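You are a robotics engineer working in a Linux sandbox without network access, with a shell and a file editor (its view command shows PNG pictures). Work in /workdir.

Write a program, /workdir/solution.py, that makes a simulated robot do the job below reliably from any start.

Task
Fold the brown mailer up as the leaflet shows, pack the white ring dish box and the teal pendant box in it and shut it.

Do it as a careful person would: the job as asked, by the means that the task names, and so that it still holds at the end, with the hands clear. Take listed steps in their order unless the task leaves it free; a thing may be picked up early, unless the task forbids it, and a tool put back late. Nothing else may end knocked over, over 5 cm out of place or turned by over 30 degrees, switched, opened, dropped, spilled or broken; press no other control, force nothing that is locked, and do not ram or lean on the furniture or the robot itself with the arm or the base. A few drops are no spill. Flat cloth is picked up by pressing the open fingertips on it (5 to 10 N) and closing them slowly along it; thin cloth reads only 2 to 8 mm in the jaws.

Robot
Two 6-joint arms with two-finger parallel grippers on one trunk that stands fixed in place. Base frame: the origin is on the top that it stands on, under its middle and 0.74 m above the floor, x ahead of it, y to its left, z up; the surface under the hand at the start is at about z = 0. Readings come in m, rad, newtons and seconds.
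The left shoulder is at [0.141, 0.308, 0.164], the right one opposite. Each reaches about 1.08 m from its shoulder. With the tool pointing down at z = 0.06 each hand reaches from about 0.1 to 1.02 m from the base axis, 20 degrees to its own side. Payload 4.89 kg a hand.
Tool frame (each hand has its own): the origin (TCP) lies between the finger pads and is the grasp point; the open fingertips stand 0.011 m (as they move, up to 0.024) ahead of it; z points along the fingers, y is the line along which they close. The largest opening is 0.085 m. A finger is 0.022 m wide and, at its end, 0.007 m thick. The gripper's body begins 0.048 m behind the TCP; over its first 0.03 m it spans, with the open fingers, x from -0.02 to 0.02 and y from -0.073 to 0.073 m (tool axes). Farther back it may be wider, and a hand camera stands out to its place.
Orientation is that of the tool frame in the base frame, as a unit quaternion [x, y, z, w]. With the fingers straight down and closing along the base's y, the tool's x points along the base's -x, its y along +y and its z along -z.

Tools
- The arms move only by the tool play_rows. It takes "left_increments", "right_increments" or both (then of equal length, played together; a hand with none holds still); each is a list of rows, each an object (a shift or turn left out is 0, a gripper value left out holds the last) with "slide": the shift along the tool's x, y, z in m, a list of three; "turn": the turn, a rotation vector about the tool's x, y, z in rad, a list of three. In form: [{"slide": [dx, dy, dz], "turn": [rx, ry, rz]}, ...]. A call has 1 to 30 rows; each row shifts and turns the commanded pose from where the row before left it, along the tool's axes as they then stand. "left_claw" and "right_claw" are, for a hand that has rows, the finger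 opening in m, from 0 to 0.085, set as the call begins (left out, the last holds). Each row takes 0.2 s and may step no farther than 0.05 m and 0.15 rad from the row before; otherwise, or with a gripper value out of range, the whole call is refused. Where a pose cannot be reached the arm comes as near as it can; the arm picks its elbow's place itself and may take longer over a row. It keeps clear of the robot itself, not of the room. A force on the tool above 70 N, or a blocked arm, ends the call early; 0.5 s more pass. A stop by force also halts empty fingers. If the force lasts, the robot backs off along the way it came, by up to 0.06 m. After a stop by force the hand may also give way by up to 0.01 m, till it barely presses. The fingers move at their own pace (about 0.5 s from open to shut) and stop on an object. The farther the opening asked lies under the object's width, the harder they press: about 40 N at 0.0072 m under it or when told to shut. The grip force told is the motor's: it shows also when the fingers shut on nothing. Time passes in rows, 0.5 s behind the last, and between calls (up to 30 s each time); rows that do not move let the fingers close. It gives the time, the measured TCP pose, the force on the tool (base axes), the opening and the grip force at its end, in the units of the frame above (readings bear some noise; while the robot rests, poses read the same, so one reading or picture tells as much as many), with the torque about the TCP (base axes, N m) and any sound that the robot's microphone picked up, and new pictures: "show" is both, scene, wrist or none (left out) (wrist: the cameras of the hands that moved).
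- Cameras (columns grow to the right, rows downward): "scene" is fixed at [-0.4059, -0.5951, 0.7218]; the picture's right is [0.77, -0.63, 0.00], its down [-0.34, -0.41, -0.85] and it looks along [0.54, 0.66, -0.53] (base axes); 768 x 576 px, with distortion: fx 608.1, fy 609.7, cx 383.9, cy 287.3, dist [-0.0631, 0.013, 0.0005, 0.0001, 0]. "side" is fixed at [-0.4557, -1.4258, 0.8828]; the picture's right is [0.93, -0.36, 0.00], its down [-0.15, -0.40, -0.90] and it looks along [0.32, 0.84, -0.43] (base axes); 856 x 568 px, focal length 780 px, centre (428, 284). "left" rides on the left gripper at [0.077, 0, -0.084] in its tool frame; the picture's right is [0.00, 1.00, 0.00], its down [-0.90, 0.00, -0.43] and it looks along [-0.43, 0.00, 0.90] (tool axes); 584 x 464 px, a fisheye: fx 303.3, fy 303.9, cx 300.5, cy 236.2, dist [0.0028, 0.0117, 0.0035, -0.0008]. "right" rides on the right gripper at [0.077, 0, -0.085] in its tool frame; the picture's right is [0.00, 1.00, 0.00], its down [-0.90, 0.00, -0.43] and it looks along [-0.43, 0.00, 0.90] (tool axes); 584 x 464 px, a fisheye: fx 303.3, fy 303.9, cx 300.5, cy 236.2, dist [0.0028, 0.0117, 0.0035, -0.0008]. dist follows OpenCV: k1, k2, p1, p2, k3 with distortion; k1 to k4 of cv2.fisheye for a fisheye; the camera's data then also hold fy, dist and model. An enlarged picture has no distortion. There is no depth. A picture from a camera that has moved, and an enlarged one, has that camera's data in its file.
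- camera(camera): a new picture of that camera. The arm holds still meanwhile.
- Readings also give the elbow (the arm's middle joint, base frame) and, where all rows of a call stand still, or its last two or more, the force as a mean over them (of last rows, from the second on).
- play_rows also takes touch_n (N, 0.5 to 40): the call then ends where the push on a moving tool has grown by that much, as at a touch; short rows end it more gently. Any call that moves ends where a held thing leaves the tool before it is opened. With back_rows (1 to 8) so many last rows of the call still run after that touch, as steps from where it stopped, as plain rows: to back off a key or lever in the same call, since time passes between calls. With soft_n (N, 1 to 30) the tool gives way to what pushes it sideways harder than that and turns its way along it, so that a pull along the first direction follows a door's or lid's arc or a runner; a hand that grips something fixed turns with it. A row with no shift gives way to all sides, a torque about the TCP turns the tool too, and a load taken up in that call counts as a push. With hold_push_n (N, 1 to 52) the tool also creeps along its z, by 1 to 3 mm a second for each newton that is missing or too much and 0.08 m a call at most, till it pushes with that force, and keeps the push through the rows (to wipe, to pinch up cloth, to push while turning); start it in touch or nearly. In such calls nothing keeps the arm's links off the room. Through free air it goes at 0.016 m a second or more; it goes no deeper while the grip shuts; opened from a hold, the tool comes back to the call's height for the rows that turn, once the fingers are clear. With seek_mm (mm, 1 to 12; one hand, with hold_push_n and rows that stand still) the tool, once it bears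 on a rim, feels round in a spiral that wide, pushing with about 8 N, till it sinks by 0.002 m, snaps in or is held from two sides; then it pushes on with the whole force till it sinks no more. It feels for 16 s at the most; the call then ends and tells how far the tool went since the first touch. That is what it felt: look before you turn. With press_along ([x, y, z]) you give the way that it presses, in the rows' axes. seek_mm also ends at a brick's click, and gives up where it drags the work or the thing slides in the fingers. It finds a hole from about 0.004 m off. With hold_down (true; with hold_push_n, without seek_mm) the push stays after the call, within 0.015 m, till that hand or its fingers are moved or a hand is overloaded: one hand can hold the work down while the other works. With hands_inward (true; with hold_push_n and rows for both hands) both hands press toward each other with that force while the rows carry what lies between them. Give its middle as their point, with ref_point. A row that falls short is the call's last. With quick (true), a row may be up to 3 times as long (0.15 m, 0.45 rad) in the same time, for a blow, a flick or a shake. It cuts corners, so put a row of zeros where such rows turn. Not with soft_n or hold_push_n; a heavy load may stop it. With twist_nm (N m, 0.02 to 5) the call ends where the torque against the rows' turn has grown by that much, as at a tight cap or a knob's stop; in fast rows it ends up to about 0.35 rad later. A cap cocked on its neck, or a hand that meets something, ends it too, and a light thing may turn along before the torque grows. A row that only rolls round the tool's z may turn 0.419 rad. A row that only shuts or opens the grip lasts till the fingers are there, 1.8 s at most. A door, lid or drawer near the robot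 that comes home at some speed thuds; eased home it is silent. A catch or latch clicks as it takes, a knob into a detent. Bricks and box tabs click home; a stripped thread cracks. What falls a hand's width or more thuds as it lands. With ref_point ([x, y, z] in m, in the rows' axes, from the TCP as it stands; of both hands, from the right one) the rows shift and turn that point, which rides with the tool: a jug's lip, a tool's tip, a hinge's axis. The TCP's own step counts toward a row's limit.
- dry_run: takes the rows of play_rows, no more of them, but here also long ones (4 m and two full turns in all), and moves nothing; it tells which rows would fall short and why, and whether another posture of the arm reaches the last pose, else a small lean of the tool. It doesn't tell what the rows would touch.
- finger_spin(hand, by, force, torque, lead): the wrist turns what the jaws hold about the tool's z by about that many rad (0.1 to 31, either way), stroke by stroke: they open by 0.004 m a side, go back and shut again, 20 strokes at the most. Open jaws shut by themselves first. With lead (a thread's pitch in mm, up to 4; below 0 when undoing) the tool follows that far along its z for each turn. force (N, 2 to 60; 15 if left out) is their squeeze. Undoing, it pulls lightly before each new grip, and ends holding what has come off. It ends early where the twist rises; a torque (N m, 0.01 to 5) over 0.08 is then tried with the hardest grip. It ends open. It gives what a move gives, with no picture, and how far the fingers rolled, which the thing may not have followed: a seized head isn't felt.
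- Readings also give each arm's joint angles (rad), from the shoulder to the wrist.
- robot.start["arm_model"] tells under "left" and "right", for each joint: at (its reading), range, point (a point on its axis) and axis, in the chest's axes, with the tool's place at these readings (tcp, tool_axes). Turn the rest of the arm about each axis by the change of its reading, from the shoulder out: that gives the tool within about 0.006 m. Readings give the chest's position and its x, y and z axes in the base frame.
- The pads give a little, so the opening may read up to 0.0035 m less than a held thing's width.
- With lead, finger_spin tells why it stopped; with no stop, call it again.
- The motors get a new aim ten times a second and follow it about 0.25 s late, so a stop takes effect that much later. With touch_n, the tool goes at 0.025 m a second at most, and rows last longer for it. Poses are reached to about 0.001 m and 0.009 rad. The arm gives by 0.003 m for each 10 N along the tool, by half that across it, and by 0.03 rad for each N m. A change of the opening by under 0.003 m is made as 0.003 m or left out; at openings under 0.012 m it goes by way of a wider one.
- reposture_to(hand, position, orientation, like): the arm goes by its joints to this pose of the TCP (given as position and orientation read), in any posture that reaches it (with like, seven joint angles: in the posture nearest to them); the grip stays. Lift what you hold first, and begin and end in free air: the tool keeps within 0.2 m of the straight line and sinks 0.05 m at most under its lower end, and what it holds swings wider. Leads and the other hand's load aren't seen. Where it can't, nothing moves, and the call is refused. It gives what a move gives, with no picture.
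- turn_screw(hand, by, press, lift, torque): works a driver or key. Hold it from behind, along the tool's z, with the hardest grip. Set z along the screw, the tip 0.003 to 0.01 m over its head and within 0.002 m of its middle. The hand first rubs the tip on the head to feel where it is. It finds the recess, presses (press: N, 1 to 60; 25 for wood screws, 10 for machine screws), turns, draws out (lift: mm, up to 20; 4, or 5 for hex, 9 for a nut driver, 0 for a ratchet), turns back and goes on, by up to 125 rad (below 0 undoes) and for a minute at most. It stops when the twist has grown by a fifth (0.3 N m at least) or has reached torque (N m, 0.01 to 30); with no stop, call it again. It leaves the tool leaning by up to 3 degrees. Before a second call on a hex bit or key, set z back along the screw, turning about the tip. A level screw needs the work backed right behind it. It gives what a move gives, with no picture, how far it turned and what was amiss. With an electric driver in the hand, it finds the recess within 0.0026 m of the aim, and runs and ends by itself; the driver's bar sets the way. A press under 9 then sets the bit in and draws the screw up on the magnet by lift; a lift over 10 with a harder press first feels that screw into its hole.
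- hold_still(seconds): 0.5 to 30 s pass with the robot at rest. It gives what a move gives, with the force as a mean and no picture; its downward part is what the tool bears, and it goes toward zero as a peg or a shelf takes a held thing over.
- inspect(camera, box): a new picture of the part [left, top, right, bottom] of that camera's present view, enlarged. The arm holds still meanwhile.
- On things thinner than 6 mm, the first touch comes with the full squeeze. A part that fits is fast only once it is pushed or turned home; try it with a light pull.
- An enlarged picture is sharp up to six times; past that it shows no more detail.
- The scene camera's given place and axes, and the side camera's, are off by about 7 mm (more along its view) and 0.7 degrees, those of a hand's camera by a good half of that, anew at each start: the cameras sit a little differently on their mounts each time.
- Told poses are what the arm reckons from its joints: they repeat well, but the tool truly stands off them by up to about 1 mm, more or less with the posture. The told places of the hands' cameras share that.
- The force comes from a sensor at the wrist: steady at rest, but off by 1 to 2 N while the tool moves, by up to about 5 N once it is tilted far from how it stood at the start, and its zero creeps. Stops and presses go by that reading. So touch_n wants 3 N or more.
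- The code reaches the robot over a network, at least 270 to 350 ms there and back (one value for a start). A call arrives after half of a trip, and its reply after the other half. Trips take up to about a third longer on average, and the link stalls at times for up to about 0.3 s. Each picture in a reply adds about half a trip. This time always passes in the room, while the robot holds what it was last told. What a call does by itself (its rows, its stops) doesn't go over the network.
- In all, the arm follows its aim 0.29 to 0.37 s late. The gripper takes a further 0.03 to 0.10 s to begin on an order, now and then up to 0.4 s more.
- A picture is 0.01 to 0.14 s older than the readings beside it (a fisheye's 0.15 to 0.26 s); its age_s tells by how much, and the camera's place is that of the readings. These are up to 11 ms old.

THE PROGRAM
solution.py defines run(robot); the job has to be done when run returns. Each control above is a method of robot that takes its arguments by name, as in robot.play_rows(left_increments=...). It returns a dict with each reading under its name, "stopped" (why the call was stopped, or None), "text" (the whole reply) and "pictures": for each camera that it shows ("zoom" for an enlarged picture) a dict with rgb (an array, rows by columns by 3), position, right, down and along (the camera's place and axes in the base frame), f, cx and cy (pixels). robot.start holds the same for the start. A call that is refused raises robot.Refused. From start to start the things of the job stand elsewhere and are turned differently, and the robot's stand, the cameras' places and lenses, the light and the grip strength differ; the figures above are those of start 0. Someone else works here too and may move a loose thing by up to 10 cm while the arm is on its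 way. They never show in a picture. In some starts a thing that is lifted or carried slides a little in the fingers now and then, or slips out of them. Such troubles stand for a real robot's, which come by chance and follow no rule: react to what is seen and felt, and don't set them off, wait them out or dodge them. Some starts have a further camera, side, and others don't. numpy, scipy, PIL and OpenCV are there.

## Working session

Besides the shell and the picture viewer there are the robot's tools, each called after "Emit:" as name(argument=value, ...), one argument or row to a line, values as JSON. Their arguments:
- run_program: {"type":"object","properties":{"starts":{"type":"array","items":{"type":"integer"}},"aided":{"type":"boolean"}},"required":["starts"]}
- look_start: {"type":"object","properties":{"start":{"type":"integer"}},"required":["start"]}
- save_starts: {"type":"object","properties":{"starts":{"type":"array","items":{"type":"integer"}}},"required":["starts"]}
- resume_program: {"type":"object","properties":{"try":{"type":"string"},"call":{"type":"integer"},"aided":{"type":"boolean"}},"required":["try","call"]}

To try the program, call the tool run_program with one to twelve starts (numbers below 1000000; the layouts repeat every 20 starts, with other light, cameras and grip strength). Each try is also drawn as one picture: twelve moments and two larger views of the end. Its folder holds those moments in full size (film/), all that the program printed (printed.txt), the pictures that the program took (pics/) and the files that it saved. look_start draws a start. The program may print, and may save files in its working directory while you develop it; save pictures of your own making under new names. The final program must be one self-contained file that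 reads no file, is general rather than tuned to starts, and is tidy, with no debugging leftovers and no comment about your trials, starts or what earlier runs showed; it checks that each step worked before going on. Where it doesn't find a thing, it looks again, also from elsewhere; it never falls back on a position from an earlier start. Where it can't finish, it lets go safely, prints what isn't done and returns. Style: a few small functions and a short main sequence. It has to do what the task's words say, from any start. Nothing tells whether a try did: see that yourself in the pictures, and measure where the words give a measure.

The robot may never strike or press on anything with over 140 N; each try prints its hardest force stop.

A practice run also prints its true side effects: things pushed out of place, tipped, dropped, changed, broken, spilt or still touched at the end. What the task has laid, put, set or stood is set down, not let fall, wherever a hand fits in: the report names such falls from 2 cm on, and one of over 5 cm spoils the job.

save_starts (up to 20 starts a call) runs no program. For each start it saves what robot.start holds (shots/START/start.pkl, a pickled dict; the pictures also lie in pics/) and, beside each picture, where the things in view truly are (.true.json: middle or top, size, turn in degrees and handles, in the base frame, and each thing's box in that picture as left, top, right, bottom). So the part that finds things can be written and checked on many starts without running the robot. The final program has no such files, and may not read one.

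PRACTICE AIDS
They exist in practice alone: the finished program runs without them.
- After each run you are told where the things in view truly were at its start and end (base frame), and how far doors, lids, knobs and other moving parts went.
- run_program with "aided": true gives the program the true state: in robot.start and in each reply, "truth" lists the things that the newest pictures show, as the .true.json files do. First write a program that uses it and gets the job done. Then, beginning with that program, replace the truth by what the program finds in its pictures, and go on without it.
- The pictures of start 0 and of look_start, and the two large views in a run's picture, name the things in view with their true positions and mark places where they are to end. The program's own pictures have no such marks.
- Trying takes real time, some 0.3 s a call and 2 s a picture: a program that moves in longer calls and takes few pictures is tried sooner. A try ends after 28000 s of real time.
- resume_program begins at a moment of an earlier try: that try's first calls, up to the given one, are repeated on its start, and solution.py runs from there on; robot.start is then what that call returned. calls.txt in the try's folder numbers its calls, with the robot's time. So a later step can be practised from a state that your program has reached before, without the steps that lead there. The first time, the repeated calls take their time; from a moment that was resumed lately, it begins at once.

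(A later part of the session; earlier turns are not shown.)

```bash
cd /workdir/dev && cat motion.py card.py
```

```text
import re
from collections import namedtuple
from contextlib import suppress
from functools import partial
from itertools import product, starmap, takewhile

import cv2
import numpy as np
from scipy.spatial.distance import cdist
from scipy.spatial.transform import Rotation as Rot

HANDS = ("left", "right")
OTHER = {"left": "right", "right": "left"}
ARM_BASE = {"left": np.array([0.06, 0.42]), "right": np.array([0.06, -0.42])}
OPEN = 0.085
BOXES = {"white": (108, 54, 20), "teal": (52, 52, 18)}
UP, DOWN = (0, 0, 1), (0, 0, -1)


class Failed(Exception):
    """A step did not work."""


class Missed(Failed):
    """A box could not be taken, or left the fingers."""


def sin(deg):
    return np.sin(np.radians(deg))


def cos(deg):
    return np.cos(np.radians(deg))


def wrap(deg):
    return (deg + 180.0) % 360.0 - 180.0


def bearing(v):
    return np.degrees(np.arctan2(v[1], v[0]))


def rot(x=0.0, y=0.0, z=0.0):
    """Rotation matrix of a rotation vector in degrees."""
    return Rot.from_rotvec([x, y, z], degrees=True).as_matrix()


def tool(heading, lean=(0, 0)):
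    """Fingers down, camera toward `heading`, wrist leaning by `lean` degrees along x and y."""
    return rot(-lean[1], lean[0]) @ rot(z=heading) @ np.diag([1.0, -1.0, -1.0])


def heading_and_lean(R):
    up = -R[:, 2]
    lean = up[:2] / max(np.hypot(*up[:2]), 1e-9) * np.degrees(np.arccos(np.clip(up[2], -1, 1)))
    return bearing(rot(-lean[1], lean[0]).T @ R[:, 0]), lean


def tip_ahead(opening):
    """How far the fingertips stand ahead of the TCP at this opening."""
    return np.sqrt(0.0575**2 - (opening / 2 - 0.0057) ** 2) - 0.0332


class Arms:
    """Turns lists of poses into rows and keeps track of what was commanded."""

    def __init__(self, robot):
        self.robot, self.last = robot, robot.start
        self.aim = {h: self.pose(h) for h in HANDS}
        self.obstacles, self.loads = {"fixed": POLE}, {}

    def pose(self, hand):
        return np.array(self.last[hand + "_position"], float), Rot.from_quat(self.last[hand + "_orientation"]).as_matrix()

    def force(self, hand):
        return np.array(self.last[hand + "_contact_force"], float)

    def width(self, hand):
        return self.last[hand + "_grip_width"]

    def _steps(self, paths, step, turn):
        now = {h: self.aim[h] for h in paths}
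        for i in range(max(map(len, paths.values()))):
            goal = {h: path[min(i, len(path) - 1)] for h, path in paths.items()}
            shift = {h: goal[h][0] - now[h][0] for h in paths}
            spin = {h: Rot.from_matrix(now[h][1].T @ goal[h][1]).as_rotvec() for h in paths}
            n = int(max(max(np.linalg.norm(shift[h]) / step, np.linalg.norm(spin[h]) / turn) for h in paths) - 1e-6) + 1
            for s in np.arange(1, n + 1) / n:
                yield {h: (now[h][0] + s * shift[h], now[h][1] @ Rot.from_rotvec(s * spin[h]).as_matrix()) for h in paths}
            now = goal

    def _rows(self, hand, poses):
        for p, R in poses:
            (p0, R0), self.aim[hand] = self.aim[hand], (p, R)
            yield {"slide": (R0.T @ (p - p0)).tolist(), "turn": Rot.from_matrix(R0.T @ R).as_rotvec().tolist()}

    def go(self, paths, step=0.045, turn=0.145, **options):
        """Moves the hands together through their lists of poses.

        Goes on if card brushes off a pad, if a jolt stops the idle hand or if a pose is missed by only a little."""
        steps, halts = list(self._steps(paths, step, turn)), 0
        while steps:
            batch, steps = steps[:30], steps[30:]
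            rows = {h + "_increments": list(self._rows(h, [s[h] for s in batch])) for h in batch[0]}
            self.last, wanted = self.robot.play_rows(**rows, **options), dict(self.aim)
            trouble = self.last["stopped"] or "".join(f"{k}: {v}" for k, v in self.last.items() if "out of reach" in k)
            self.aim.update({h: self.pose(h) for h in HANDS if self.last["stopped"] or f"{h} hand out of reach" in trouble})
            if any(abs(1000 * self.width(h) - BOXES[colour][1]) > 4.5 for h, colour in self.loads.items()):
                self.loads = {}
                self.go({h: [self.aim[h] if h in paths else wanted[h]] for h in HANDS})
                raise Missed("a box is not in the fingers")
            if trouble:
                row, halts = int(re.search(r"row (\d+)|$", trouble)[1] or 30), halts + 1
                nearly = float(re.search(r"short by ([\d.]+) m|$", trouble)[1] or 1) < 0.015
                jolted = any(f"({h} hand)" in trouble for h in set(HANDS) - set(paths))
                if halts > 8 or not (nearly or jolted or "left the tool" in trouble):
                    raise Failed(trouble)
                rest = batch[min(row, len(batch)) - 1 + nearly:] + steps
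                steps = list(self._steps({h: [s.get(h, wanted[h]) for s in rest] for h in HANDS}, step, turn))

    def move(self, hand, *poses, claw=None, **options):
        self.go({hand: poses}, **options, **({} if claw is None else {hand + "_claw": float(claw)}))

    def push(self, hand, direction, force):
        """Moves the hand on along a direction, or back, till it pushes with this force."""
        for _ in range(4):
            lack = force + self.force(hand) @ direction
            if abs(lack) > 0.1 * force:
                self.move(hand, shifted(self.aim[hand], *np.multiply(direction, np.clip(lack / 2600, -0.005, 0.005))), step=0.005)

    def wait(self, seconds):
        self.last = self.robot.hold_still(seconds=seconds)

    def travel(self, hand, goal, *then, height=0.08, claw=None):
        """Takes a hand to the goal through free air, and on through further poses. A box is carried as low as may be."""
        opening = self.width(hand) if claw is None else claw
        other = arm_shape(OTHER[hand], self.aim[OTHER[hand]], self.width(OTHER[hand]))

        def gaps_at(pose):
            return gaps(arm_shape(hand, pose, opening, self.loads.get(hand)), other, *self.obstacles.values())

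        for ceiling, margin in product((height, 0.12, 0.5) if hand in self.loads else (0.5,), (0.02, 0.01, 0.003, -0.003)):
            way = route(hand, self.aim[hand], goal, (height, ceiling), margin, gaps_at)
            if way:
                self.move(hand, *way, *then, claw=claw)
                self.aim[hand] = self.pose(hand)[0], self.aim[hand][1]
                return
        raise Failed(f"there is no clear way for the {hand} hand")

    def rest(self, *hands):
        for hand in hands:
            self.travel(hand, resting(hand), height=0.11)

    def room(self, **hands):
        """The least clearance if hands stood at these poses and openings, and a hand left out at rest."""
        left, right = (arm_shape(h, *hands.get(h, (resting(h), 0))) for h in HANDS)
        return min(*gaps(left, right, self.obstacles["fixed"]), *gaps(right, left, self.obstacles["fixed"]))


def mirrored(hand, x, y, z, heading):
    """A pose of the left hand, or its mirror image for the right."""
    s = 1 if hand == "left" else -1
    return np.array([x, s * y, z]), tool(s * heading)


def resting(hand):
    return mirrored(hand, 0.14, 0.78, 0.36, 180)


def shifted(pose, x=0.0, y=0.0, z=0.0):
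    return pose[0] + [x, y, z], pose[1]


class Frame:
    """Millimetre axes on the table: u along the mailer toward the working hand, v toward the lid; side -1 mirrors u."""

    def __init__(self, x, y, yaw, side=1):
        self.place, self.side = np.array([x, y, yaw], float), side
        self.holder, self.worker = HANDS[::side]
        self.origin = np.array([x, y, 0.0])
        self.axes = rot(z=yaw) @ np.diag([side, 1.0, 1.0])

    def point(self, p):
        return self.origin + np.asarray(p, float) @ self.axes.T / 1000

    def pose(self, p, heading, lean=(0, 0), corner=(0, 0), opening=0.0):
        """TCP pose that brings a spot of the fingertips (`corner`, tool x and y in mm) to p."""
        R = self.axes @ tool(heading, lean)
        tip = R @ [corner[0] / 1000, corner[1] / 1000, tip_ahead(opening)]
        return self.point(p) - tip, R @ np.diag([1.0, self.side, 1.0])

    def at(self, place):
        return Frame(*place, self.side)

    def glide(self, *places, steps=6):
        """Frames on the way through these places."""
        stops = np.array([self.place, *places])
        stops[:, 2] = np.unwrap(stops[:, 2], period=360)
        return [self.at(p) for a, b in zip(stops, stops[1:]) for p in np.linspace(a, b, steps + 1)[1:]]


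# The blank in mm. Each panel: its parent, the way from its crease outward, the crease's distance, its outline.
CARD = 3.0
BASE_U, BASE_V, WALL, LID, TUCK = 88.3, 52.4, 62.0, 101.8, 55.8
LID_V, TUCK_V = BASE_V + WALL, BASE_V + WALL + LID
TOP_U, INNER_U, EDGE_U, EAR_U, WING_U = 150.4, 157.2, 216.4, 85.0, 77.0


def blank_panels():
    def whole(half):
        return half + [(-u, v) for u, v in half[::-1]]

    corner = [(46.3 + 25 * cos(a), 247 + 25 * sin(a)) for a in range(0, 91, 18)]
    notch = [(11 * cos(a), -114.2 + 11 * sin(a)) for a in (0, 36, 72)]
    panels = {
        "base": ("table", (0, 1), -BASE_V, whole([(BASE_U, -BASE_V), (BASE_U, BASE_V)])),
        "front": ("base", (0, -1), BASE_V, whole([(85, -BASE_V), (85, -114.2)] + notch)),
        "back": ("base", (0, 1), BASE_V, whole([(85, BASE_V), (85, LID_V)])),
        "lid": ("back", (0, 1), LID_V, whole([(77, LID_V), (77, TUCK_V)])),
        "tuck": ("lid", (0, 1), TUCK_V, whole([(71.3, TUCK_V)] + corner)),
    }
    ear = [(85, 55.5), (85, 112), (108, 110.7), (133, 96.5), (133, 59), (129.5, 55.5)]
    wing = [(77, 117.5), (85, 118.5), (94, 122), (103, 128), (112, 137), (120, 146.5), (129, 160.5), (129, 191), (77, 209.5)]
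    inner = [(INNER_U, 50), (EDGE_U, 48), (EDGE_U, 38), (219.3, 37), (219.3, 19), (EDGE_U, 18)]
    for s, m in ((1, "+"), (-1, "-")):
        for name, parent, crease, outline in (
            ("front ear", "front", EAR_U, [(u, -v) for u, v in ear]),
            ("back ear", "back", EAR_U, ear),
            ("wing", "lid", WING_U, wing),
            ("outer", "base", BASE_U, [(BASE_U, 54), (TOP_U, 54), (TOP_U, -54), (BASE_U, -54)]),
            ("top", "outer" + m, TOP_U, [(TOP_U, 50.3), (INNER_U, 50.3), (INNER_U, -50.3), (TOP_U, -50.3)]),
            ("inner", "top" + m, INNER_U, inner + [(u, -v) for u, v in inner[::-1]]),
        ):
            panels[name + m] = (parent, (s, 0), crease, [(s * u, v) for u, v in outline])
    return panels


PANELS = blank_panels()


def fold(angles):
    """For each panel, the rotation and shift that carry its flat points to where these crease angles put them."""
    placed = {"table": (np.eye(3), np.zeros(3))}
    for name, (parent, out, crease, _) in PANELS.items():
        turn = rot(*np.array([out[1], -out[0]]) * angles.get(name, 0.0))
        pivot = np.array([out[0] * crease, out[1] * crease, CARD / 2])
        R, t = placed[parent]
        placed[name] = (R @ turn, t + R @ (pivot - turn @ pivot))
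    return placed


def spot(angles, panel, u, v):
    """Where these crease angles put a point of a panel's outer face."""
    R, t = fold(angles)[panel]
    return R @ (u, v, 0) + t
```

```bash
cd /workdir/dev && cat room.py see.py
```

```text
def rod(a, b, radius):
    """Spheres (x, y, z, radius) along a line."""
    centres = np.linspace(a, b, 2 + int(np.linalg.norm(np.subtract(a, b)) / radius))
    return np.c_[centres, np.full(len(centres), radius)]


POLE = np.vstack([rod((0, 0, 0.1), (-0.17, 0, 0.9), 0.02), (0, 0, 0.07, 0.052),
                  *(rod((-0.1, y, 0.09), (0.058, y, 0.09), 0.012) for y in (-0.018, 0.018))])
FEET = np.array([(*ARM_BASE[hand], 0.112, 0.115) for hand in HANDS])
LINKS = ((3, 0.065), (4, 0.07), (9, 0.06), (4, 0.06), (11, 0.042), (5, 0.042), (4, 0.042))
LINK_RADII = np.concatenate([[radius] * count for count, radius in LINKS])
LINK_SHARES = np.vstack([np.linspace(*np.eye(14)[2 * i:2 * i + 2], count) for i, (count, _) in enumerate(LINKS)])
STRIDE = np.array([0.025, 3.5, 0.025, 8, 5, 5])
Shape = namedtuple("Shape", "upper fore hand play")


def arm_shape(hand, pose, opening, load=None):
    """Spheres round the upper arm, the forearm and the hand with its load, and the play left in the joints."""
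    p, R = pose
    s = 1 if hand == "right" else -1
    shoulder, wrist = np.append(ARM_BASE[hand], 0.164), p - 0.242 * R[:, 2]
    out = (wrist - shoulder)[:2]
    azimuth = bearing(out) - s * np.degrees(np.arcsin(0.134 / max(np.hypot(*out), 0.134)))
    ahead, aside = np.array([cos(azimuth), sin(azimuth), 0]), s * np.array([-sin(azimuth), cos(azimuth), 0])
    axis = s * np.cross(R[:, 2], aside)
    knee = wrist - 0.1 * axis / np.linalg.norm(axis)
    end = knee - 0.127 * aside
    span = np.array([(end - shoulder) @ ahead, end[2] - shoulder[2]])
    reach = np.hypot(*span)
    rise = bearing(span) + np.degrees(np.arccos(min((0.425**2 + reach**2 - 0.392**2) / (0.85 * reach), 1)))
    elbow = shoulder + 0.425 * (cos(rise) * ahead + [0, 0, sin(rise)])
    joints = [shoulder - [0, 0, 0.1], shoulder, shoulder, shoulder + 0.16 * aside, shoulder + 0.138 * aside, elbow + 0.138 * aside,
              elbow, elbow + 0.147 * aside, elbow, end, end - 0.02 * aside, knee, knee, wrist]
    links = np.column_stack([LINK_SHARES @ joints, LINK_RADII])
    half = 500 * opening
    parts = np.array([(0, k * y, z, r) for k in (-1, 1) for y, z, r in ((half, 10, 13), (half + 13, -20, 19), (45, -58, 23))]
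                     + [(0, 0, z, 39 if z > -140 else 44) for z in range(-85, -266, -30)]
                     + [(82, 0, -101, 23), (-37, 0, -104, 24)]
                     + [(k * (BOXES[load][0] / 2 - 22), 0, 22, 32) for k in (-1, 1) if load]) / 1000
    twist = abs(bearing([-R[:, 0] @ axis, R[:, 1] @ axis]))
    play = min(reach - 0.152, 0.79 - reach, np.hypot(*out) - 0.19, (170 - twist) / 500)
    return Shape(links[:16], links[16:], np.column_stack([p + parts[:, :3] @ R.T, parts[:, 3]]), play)


def gap(a, b):
    return (cdist(a[:, :3], b[:, :3]) - a[:, 3:] - b[:, 3]).min(initial=1)


def gaps(arm, other, *obstacles):
    """An arm's clearances, in m: in its joints, to itself, to the other arm and to each set of spheres."""
    between = [gap(np.vstack([a.upper, a.fore]), np.vstack([b.fore, b.hand])) - 0.022 for a, b in ((arm, other), (other, arm))]
    return np.array([arm.play, gap(arm.hand, arm.upper) - 0.008, gap(arm.hand, other.hand), *between,
                     *(gap(np.vstack([arm.fore, arm.hand]), spheres) for spheres in obstacles)])


def polar(hand, pose):
    """Reach, azimuth, height, wrist twist and lean of a pose, seen from the arm's base."""
    p, R = pose
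    heading, lean = heading_and_lean(R)
    out = p[:2] - ARM_BASE[hand]
    inward = bearing([0.3, 0] - ARM_BASE[hand])
    azimuth = inward + wrap(bearing(out) - inward)
    offset = np.sign(inward) * np.degrees(np.arcsin(0.134 / max(np.hypot(*out), 0.2)))
    return np.r_[np.hypot(*out), azimuth, p[2], wrap(heading - azimuth + offset - 180) - offset, lean]


def cartesian(hand, polar_pose):
    r, azimuth, z, twist, *lean = polar_pose
    return np.append(ARM_BASE[hand] + [r * cos(azimuth), r * sin(azimuth)], z), tool(twist + azimuth + 180, lean)


def line(a, b, stride=STRIDE):
    return np.linspace(a, b, 2 + int(np.abs((b - a) / stride).max()))[1:]


def grow(tree, target, free):
    """Extends the tree's nearest branch toward the target as far as the way is free, and gives that branch."""
    branch = tree[cdist([b[-1] / STRIDE for b in tree], [target / STRIDE]).argmin()]
    reached = list(takewhile(free, line(branch[-1], target)))
    tree += [branch + [q] for q in reached[::-4]]
    return branch + reached[-1:]


def straighten(stops, free):
    for pull in (1, 1, 0.5, 1, 0.5, 0.25, 1):
        for k in range(len(stops) - 2, 0, -1):
            q = stops[k] + pull * ((stops[k - 1] + stops[k + 1]) / 2 - stops[k])
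            if all(map(free, [*line(stops[k - 1], q), *line(q, stops[k + 1])])):
                stops[k:k + 1] = [q] if pull < 1 else []
    return stops


def route(hand, start, goal, heights, margin, gaps_at):
    """A clear way that keeps within these heights between its ends: straight over if possible, else grown at random from both."""
    ends = [(pose[0], gaps_at(pose)) for pose in (start, goal)]

    def free(q):
        p, R = cartesian(hand, q)
        floor = min(heights[0], *(end[2] + 2 * np.hypot(*(p - end)[:2]) for end, _ in ends))
        need = np.minimum(*(left - 0.004 + 0.05 * np.linalg.norm(p - end) for end, left in ends)).clip(max=margin)
        return p[2] > floor - 0.001 and all(gaps_at((p, R)) > need)

    first, last, chance = polar(hand, start), polar(hand, goal), np.random.default_rng(0)
    trees = [[first]], [[last]]
    for i in range(700):
        target = first + (last - first) * chance.random(6) + STRIDE * chance.normal(0, 3, 6) if i > 1 else trees[i][0][0].copy()
        target[2] = chance.uniform(*heights) if i > 1 else max(heights[0], target[2])
        branch = grow(trees[i % 2], target, free)
        mate = grow(trees[1 - i % 2], branch[-1], free)
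        if np.allclose(branch[-1], mate[-1]):
            stops = straighten((branch + mate[::-1])[::-1 if i % 2 else 1], free)
            return [cartesian(hand, q) for a, b in zip(stops, stops[1:]) for q in line(a, b, 4 * STRIDE)]
    return None


TABLE_COLOUR = np.float32([1.04, 1.0, 1.39])
CELL = 0.004
GRID = np.stack(np.meshgrid(np.arange(-0.5, 0.8, CELL), np.arange(-1.0, 1.0, CELL), [0.0], indexing="ij"), -1)[:, :, 0]


def grown(mask, by):
    return cv2.distanceTransform(np.uint8(~mask), cv2.DIST_L2, 3) <= by


def bands(mask, width):
    return mask & grown(~mask, width), grown(mask, width) & ~mask


class Picture:
    """A hand camera's picture, balanced on the colour of the table and sorted by what each pixel shows."""

    def __init__(self, hand, shot, mount):
        self.hand, self.shot, self.mount = hand, shot, mount
        rgb = cv2.GaussianBlur(np.float32(shot["rgb"]), (0, 0), 0.8)
        r, g, b = cv2.split(rgb)
        purple = (b - g) / (g + 20) * (r > 0.85 * g)
        r, g, b = cv2.split(rgb * TABLE_COLOUR / np.median(rgb[purple >= 0.5 * np.percentile(purple, 98)], axis=0))
        self.table = (b > 1.2 * g + 0.03) & (r > 0.88 * g)
        card = (r > 1.28 * b + 0.03) & (r > 1.08 * g)
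        teal = (g > 1.25 * r + 0.03) & (b < 1.1 * g)
        white = (g > 0.9) & (abs(r - b) < 0.16 * g) & ~teal
        self.shows, self.known = {"card": card, "teal": teal, "white": white}, self.table | card | teal | white
        thing = ~self.table & ~card & (g > 0.45)
        self.rims = {"card": (grown(card, 2), b - 0.66 * r), **dict.fromkeys(("teal", "white"), (grown(thing, 2), np.maximum(b - g, 0)))}
        self.backdrop = grown(self.table | (g > 0.8) & ~card, 1)

    def edges(self, points):
        """How sharply the brightness changes where these points appear; the cut edges of card stand out most."""
        fine, coarse = (cv2.GaussianBlur(np.log(np.float32(self.shot["rgb"][..., 0]) + 20), (0, 0), blur) for blur in (0.7, 1.6))
        return sample(cv2.GaussianBlur(abs(fine - coarse), (0, 0), 1.2) * self.rims["card"][0], self.project(points))

    def ground(self, colour):
        return self.table if colour == "card" else self.table | self.shows["card"]

    def camera(self, error=0.0):
        told, off = np.array([self.shot[k] for k in ("right", "down", "along")]).T, self.mount + error
        return self.shot["position"] + told @ off[:3], told @ Rot.from_rotvec(off[3:]).as_matrix()

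    def project(self, points, error=0.0):
        position, axes = self.camera(error)
        d, shot = (points - position) @ axes, self.shot
        radius = np.linalg.norm(d[..., :2], axis=-1, keepdims=True) + 1e-12
        angle = np.arctan2(radius, d[..., 2:])
        bent = angle * np.polyval([*shot["dist"][::-1], 1], np.minimum(angle, 1.3) ** 2)
        return d[..., :2] / radius * bent * (shot["f"], shot["fy"]) + (shot["cx"], shot["cy"])

    def cover(self, slabs, error=0.0):
        """The pixels that these slabs would cover."""
        mask = np.zeros(self.table.shape, np.uint8)
        for slab in np.split(np.int32(16 * self.project(np.vstack(slabs), error)), np.cumsum([len(s) for s in slabs[:-1]])):
            for share in np.linspace(0, 1, 2 + np.abs(slab[:, 1] - slab[:, 0]).max() // 48):
                cv2.fillPoly(mask, [np.int32(slab[:, 0] + share * (slab[:, 1] - slab[:, 0]))], 1, shift=4)
        return mask > 0

    def outline(self, slabs, colour, reach, error):
        """Matches the slabs' outline to the picture: which points, across which way, and how many pixels off."""
        inside, outside = self.rims[colour]
        pixels = self.project(np.vstack(slabs), error)
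        ends = [self.project(np.vstack([np.roll(s[:, 0], k, 0) for s in slabs]), error) for k in (1, -1)]
        normal = (ends[1] - ends[0]) @ [[0, 1], [-1, 0]]
        normal = np.vstack([normal, -normal]) / np.tile(np.linalg.norm(normal, axis=1) + 1e-9, 2)[:, None]
        index = np.tile(np.arange(len(pixels)), 2)
        face = np.einsum("nfk,nk->nf", pixels[index], normal).argmax(1)
        steps = np.arange(-reach - 2, reach + 3)
        probes = pixels[index, face][:, None] + steps[:, None] * normal[:, None]
        bare = sample(self.cover(slabs, error), probes[:, reach + 4:reach + 6 + reach // 3]).max(1) < 0.5
        profile = sample(outside, probes)
        rise = profile[:, 2:] - profile[:, :-2]
        score = np.minimum(rise[:, 1:-1], 0.15 + 0.2 * rise[:, 1:-1]) * (1 - 0.3 * abs(steps[2:-2]) / reach)
        score *= sample(inside, probes[:, :-4]) * sample(self.backdrop, probes[:, 4:])
        best, rows = score.argmax(1), np.arange(len(score))
        before, peak, after = (rise[rows, best + k] for k in range(3))
        keep = bare & (score.max(1) > 0.09) & (peak >= before) & (peak > after)
        off = best - reach + 0.5 * (after - before) / np.maximum(2 * peak - before - after, 1e-6)
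        return (index[keep], face[keep]), normal[keep], off[keep]


def sample(image, pixels):
    return cv2.remap(np.float32(image), np.float32(pixels), None, cv2.INTER_LINEAR)


def slab(corners, thickness, step=6.0):
    """Points round an outline, on the lower and the upper face of a plate."""
    corners = np.array(corners, float)
    rim = np.vstack([np.linspace(a, b, int(np.hypot(*(b - a)) / step) + 1, endpoint=False) for a, b in zip(corners, np.roll(corners, -1, 0))])
    return np.stack([np.c_[rim, np.full(len(rim), z)] for z in (0, thickness)], 1)


def oblong(length, near, far):
    return [(-length / 2, near), (length / 2, near), (length / 2, far), (-length / 2, far)]


PLATES = {name: slab(panel[3], CARD) for name, panel in PANELS.items()}


def mailer_slabs(place, angles):
    frame = Frame(*place)
    return [frame.point(PLATES[name] @ R.T + t) for name, (R, t) in fold(angles).items() if name in PLATES]


def box_slabs(colour, place, floor=0):
    length, width, height = BOXES[colour]
    return [Frame(*place).point(slab(oblong(length, -width / 2, width / 2), height, 3) + (0, 0, floor))]


def leaflet_slabs(place):
    return [Frame(*place).point(slab(oblong(420, -95, 95), 2))]


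def match(pictures, slabs, colour, width=5, errors=(0.0, 0.0)):
    """How well the slabs' outline parts this colour from the ground: near 1 if wholly, about 0.5 or less if not at all."""
    right, wrong = np.zeros(2), np.full(2, 50.0)
    for picture in pictures:
        inner, outer = bands(picture.cover(slabs, errors[HANDS.index(picture.hand)]), width)
        own, ground = picture.shows[colour], picture.ground(colour)
        right += (inner & own).sum(), (outer & ground).sum()
        wrong += (inner & ground).sum(), 0.6 * (outer & own).sum()
    return min(right / (right + wrong))


def rough_angle(pictures, place, angles, crease):
    """The angle of a crease, as near its expected one as may be, at which the mailer covers the most card and the least else."""
    def merit(change):
        slabs = mailer_slabs(place, {**angles, crease: angles[crease] + change})
        return sum((1.0 * p.shows["card"] - p.backdrop)[p.cover(slabs)].sum() - 25 * abs(change) for p in pictures)

    return angles[crease] + max((change for change in range(-90, 31, 5) if angles[crease] + change > -15), key=merit)


def flap_angle(pictures, place, angles, flap):
    """The angle at which a flap's rim lies on edges in the pictures, for flaps that are seen against other card."""
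    trials = np.arange(-36, 130, 2.0)
    rims = [PLATES[flap].mean(1) @ R.T + t for R, t in (fold({**angles, flap: angle})[flap] for angle in trials)]
    return trials[sum(picture.edges(Frame(*place).point(rims)).sum(1) for picture in pictures).argmax()]


def plan_view(pictures, layer, z=0.0):
    """For each cell of the level z, the mean of a layer over the pictures that show the cell."""
    total, count = 0.0, 0.0
    for picture in pictures:
        pixels = picture.project(GRID + (0, 0, z))
        total, count = total + sample(layer(picture), pixels), count + sample(picture.known, pixels)
    return total / np.maximum(count, 1)


def footprint(slabs, origin=GRID[0, 0, :2], size=GRID.shape[:2]):
    mask = np.zeros(size, np.uint8)
    for part in slabs:
        cv2.fillPoly(mask, [np.int32(np.round((part[:, 0, :2] - origin) / CELL))[:, ::-1]], 1)
    return mask > 0


def likeliest(pictures, slabs_at, colour, z=0.0):
    """The place where a shape has the most of this colour within it and of the ground round it, and that share."""
    layers = plan_view(pictures, lambda p: p.shows[colour], z), plan_view(pictures, lambda p: p.ground(colour), z)
    half = int(max(np.linalg.norm(part[..., :2], axis=-1).max() for part in slabs_at((0, 0, 0))) / CELL) + 6
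    found = []
    for yaw in np.arange(-180, 180, 4.0):
        rims = bands(footprint(slabs_at((0, 0, yaw)), -half * CELL, (2 * half + 1,) * 2), 4)
        score = np.prod([cv2.filter2D(layer, -1, rim / rim.sum()) for layer, rim in zip(layers, rims)], 0)
        found.append((score.max(), *GRID.reshape(-1, 3)[score.argmax(), :2], yaw))
    return np.array(max(found)[1:]), max(found)[0]


class Sight:
    """Fits shapes to the hand cameras' pictures, and learns on the way how these cameras sit on their mounts."""

    def __init__(self):
        self.mounts = np.zeros((2, 6))
        self.sureness = np.diag(np.tile([0.004] * 3 + [0.007] * 3, 2) ** -2.0)

    def picture(self, hand, shot):
        return Picture(hand, shot, self.mounts[HANDS.index(hand)])

    def fit(self, pictures, slabs_at, colour, guess, spread, reaches, learn):
        """Moves a shape's numbers from the guess till its outline lies on the pictures'. Gives them and how well it matches."""
        n, m = len(guess), len(guess) + 12
        start = np.r_[guess, np.zeros(12 + 6 * len(pictures))]
        prior = np.diag(np.r_[spread, np.ones(12), np.tile([0.0004] * 3 + [0.0012] * 3, len(pictures))] ** -2.0)
        prior[n:m, n:m], x = self.sureness, start.copy()
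        for reach in reaches:
            slabs, rows, offs = slabs_at(x[:n]), [], []
            points = np.vstack(slabs)
            motion = np.stack([(np.vstack(slabs_at(x[:n] + d)) - points) / 1e-4 for d in 1e-4 * np.eye(n)], -1)
            for i, picture in enumerate(pictures):
                mount, own = (slice(k, k + 6) for k in (n + 6 * HANDS.index(picture.hand), m + 6 * i))
                error = x[mount] + x[own]
                which, normal, off = picture.outline(slabs, colour, reach, error)
                seen, (position, axes) = points[which], picture.camera(error)
                slope = np.einsum("njk,nk->nj", picture.project(seen[:, None] + 1e-5 * np.eye(3), error) - picture.project(seen[:, None], error), normal) / 1e-5
                J = np.zeros((len(off), len(x)))
                J[:, :n] = np.einsum("nj,njp->np", slope, motion[which])
                J[:, mount] = J[:, own] = -np.c_[slope @ axes, np.cross(seen - position, slope) @ axes]
                rows.append(J)
                offs.append(off)
            J, off, step = np.vstack(rows), np.concatenate(offs), np.zeros(len(x))
            for tolerance in reach * np.array([1, 0.5, 0.25, 0.25]):
                weight = 1.5 / reach / (1 + ((off - J @ step) / tolerance) ** 2) ** 2
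                covariance = np.linalg.inv(prior + J.T * weight @ J)
                step = covariance @ (J.T * weight @ off + prior @ (start - x))
            x += step
        score = match(pictures, slabs_at(x[:n]), colour, errors=x[n:m].reshape(2, 6))
        if learn and score > 0.85:
            self.mounts += x[n:m].reshape(2, 6)
            self.sureness = np.linalg.inv(covariance[n:m, n:m])
        return x[:n], score
```

```bash
cd /workdir/dev && cat scene.py
```

```text
SURVEYS = (((0.3, 0.72, 0.36, 110), (0.38, 0.62, 0.36, 180), (0.3, 0.15, 0.36, 180), (0.17, 0.12, 0.36, 60), (0.4, 0.3, 0.36, 60)),
           ((0.1, 0.8, 0.33, 150), (0.42, 0.5, 0.33, 90), (0.35, 0.0, 0.33, 120), (0.05, 0.13, 0.33, 30)))


def spheres(points, radius):
    return np.c_[points, np.full(len(points), radius)]


def raised(place, angles):
    """Points on the rims of the mailer's panels that stand off the table."""
    rim = np.vstack(mailer_slabs(place, angles))[::2, 0]
    return spheres(rim[rim[:, 2] > 0.012], 0.0)


class Scene:
    """Where the things lie, each known by its colour, and how far the mailer's creases are folded."""

    def __init__(self, arms):
        self.arms, self.sight = arms, Sight()
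        self.places, self.angles = {}, {}
        self.leaflet = self.table = self.side = self.holder = None

    def frame(self, side=None):
        return Frame(*self.places["card"], side or self.side)

    def slabs(self, colour, place):
        return mailer_slabs(place, self.angles) if colour == "card" else box_slabs(colour, place)

    def shoot(self, *hands):
        return [self.sight.picture(h, self.arms.robot.camera(camera=h)["pictures"][h]) for h in hands]

    def find(self, colour, pictures):
        """Looks for a thing anywhere in the pictures."""
        slabs_at = partial(self.slabs, colour)
        guess, share = likeliest(pictures, slabs_at, colour, 0.019 if colour in BOXES else 0.0)
        if share < 0.2:
            return False
        reaches = (8, 5, 3) if colour in BOXES else (16, 10, 6, 4, 3)
        place, score = self.sight.fit(pictures, slabs_at, colour, guess, (0.02, 0.02, 8), reaches, learn=not self.places)
        if score < 0.6:
            return False
        self.places[colour] = place
        return True

    def search(self, colours, hands):
        """Takes pictures from all round till they show these things, and gives the pictures."""
        arms, pictures = self.arms, []
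        for spots in SURVEYS:
            for hand in hands:
                for pose in (mirrored(hand, *spot) for spot in spots):
                    if arms.room(**{hand: (pose, OPEN), OTHER[hand]: (arms.aim[OTHER[hand]], OPEN)}) > 0.005:
                        arms.travel(hand, pose, height=0.33, claw=OPEN)
                        pictures += self.shoot(hand)
                arms.rest(hand)
            if all(self.find(colour, pictures) for colour in colours):
                return pictures
        raise Failed("the mailer or a box is nowhere to be seen")

    def chart(self, pictures):
        """Notes the bare part of the table, the leaflet's sloping face and the wall behind it."""
        (x, y, yaw), _ = likeliest(pictures, leaflet_slabs, "white")
        self.leaflet = max((Frame(x, y, yaw + turn) for turn in (0, 180)), key=lambda f: f.axes[:, 1] @ (f.origin - self.frame().origin))
        bare = ~grown(plan_view(pictures, lambda p: p.table) < 0.4, 1)
        self.table = grown(bare, 2) | grown(footprint(sum((self.slabs(*known) for known in self.places.items()), [])), 8)
        back = np.sign(self.leaflet.axes[0, 1])
        wall = [back * (100 + np.percentile(back * GRID[bare][:, 0], 99.5)), 0, 0.3, 100]
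        face = [(u, v, 258 * t) for u in range(-200, 201, 20) for t in np.linspace(0, 1, 16) for v in (149 * t - 84, 85 - 20 * t)]
        self.arms.obstacles["fixed"] = np.vstack([POLE, spheres(self.leaflet.point(face), 0.012), wall])

    def spare(self, points):
        """How far ahead of these points the foot of the leaflet lies."""
        foot, inward = self.leaflet.point((0, -95, 0)), self.leaflet.axes[:, 1]
        return min((foot - points) @ inward / inward[0]) if inward[0] > 0 else 1.0

    def expect(self, angles, place=None):
        """Takes the mailer to be in this state."""
        self.angles.update(angles)
        if place is not None:
            self.places["card"] = np.array(place, float)
        self.arms.obstacles["mailer"] = raised(self.places["card"], self.angles)

    def look(self, hands, expected=()):
        """Measures the mailer's place and its creases anew. Tells whether it is about as it was taken to be."""
        self.expect(expected)
        return self.measure(self.shoot(*hands), expected)

    def holds(self, hand, colour, floor):
        """Tells whether a box is seen to lie in the mailer."""
        (picture,) = self.shoot(hand)
        inside = picture.cover([self.frame().point(slab(oblong(150, -48, 48), floor + BOXES[colour][2]))])
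        return picture.shows[colour][inside].sum() > 0.25 * picture.cover(box_slabs(colour, self.places["card"], floor)).sum()

    def measure(self, pictures, loose):
        place, angles = self.places["card"], dict(self.angles)
        flaps = [name for name in loose if "ear" in name or "wing" in name]

        def slabs_at(x):
            return mailer_slabs(x[:3], dict(zip(angles, x[3:])))

        for name in loose:
            angles[name] = rough_angle(pictures, place, angles, name)
        spread = np.r_[0.01, 0.01, 3, [8 if name in loose else 1.5 for name in angles]]
        x, score = self.sight.fit(pictures, slabs_at, "card", np.r_[place, list(angles.values())], spread, (24, 16, 10, 6, 4, 3), "back" not in angles)
        if score < 0.72:
            return False
        self.expect(dict(zip(angles, x[3:])), x[:3])
        self.expect({name: flap_angle(pictures, x[:3], self.angles, name) for name in flaps})
        return True
```

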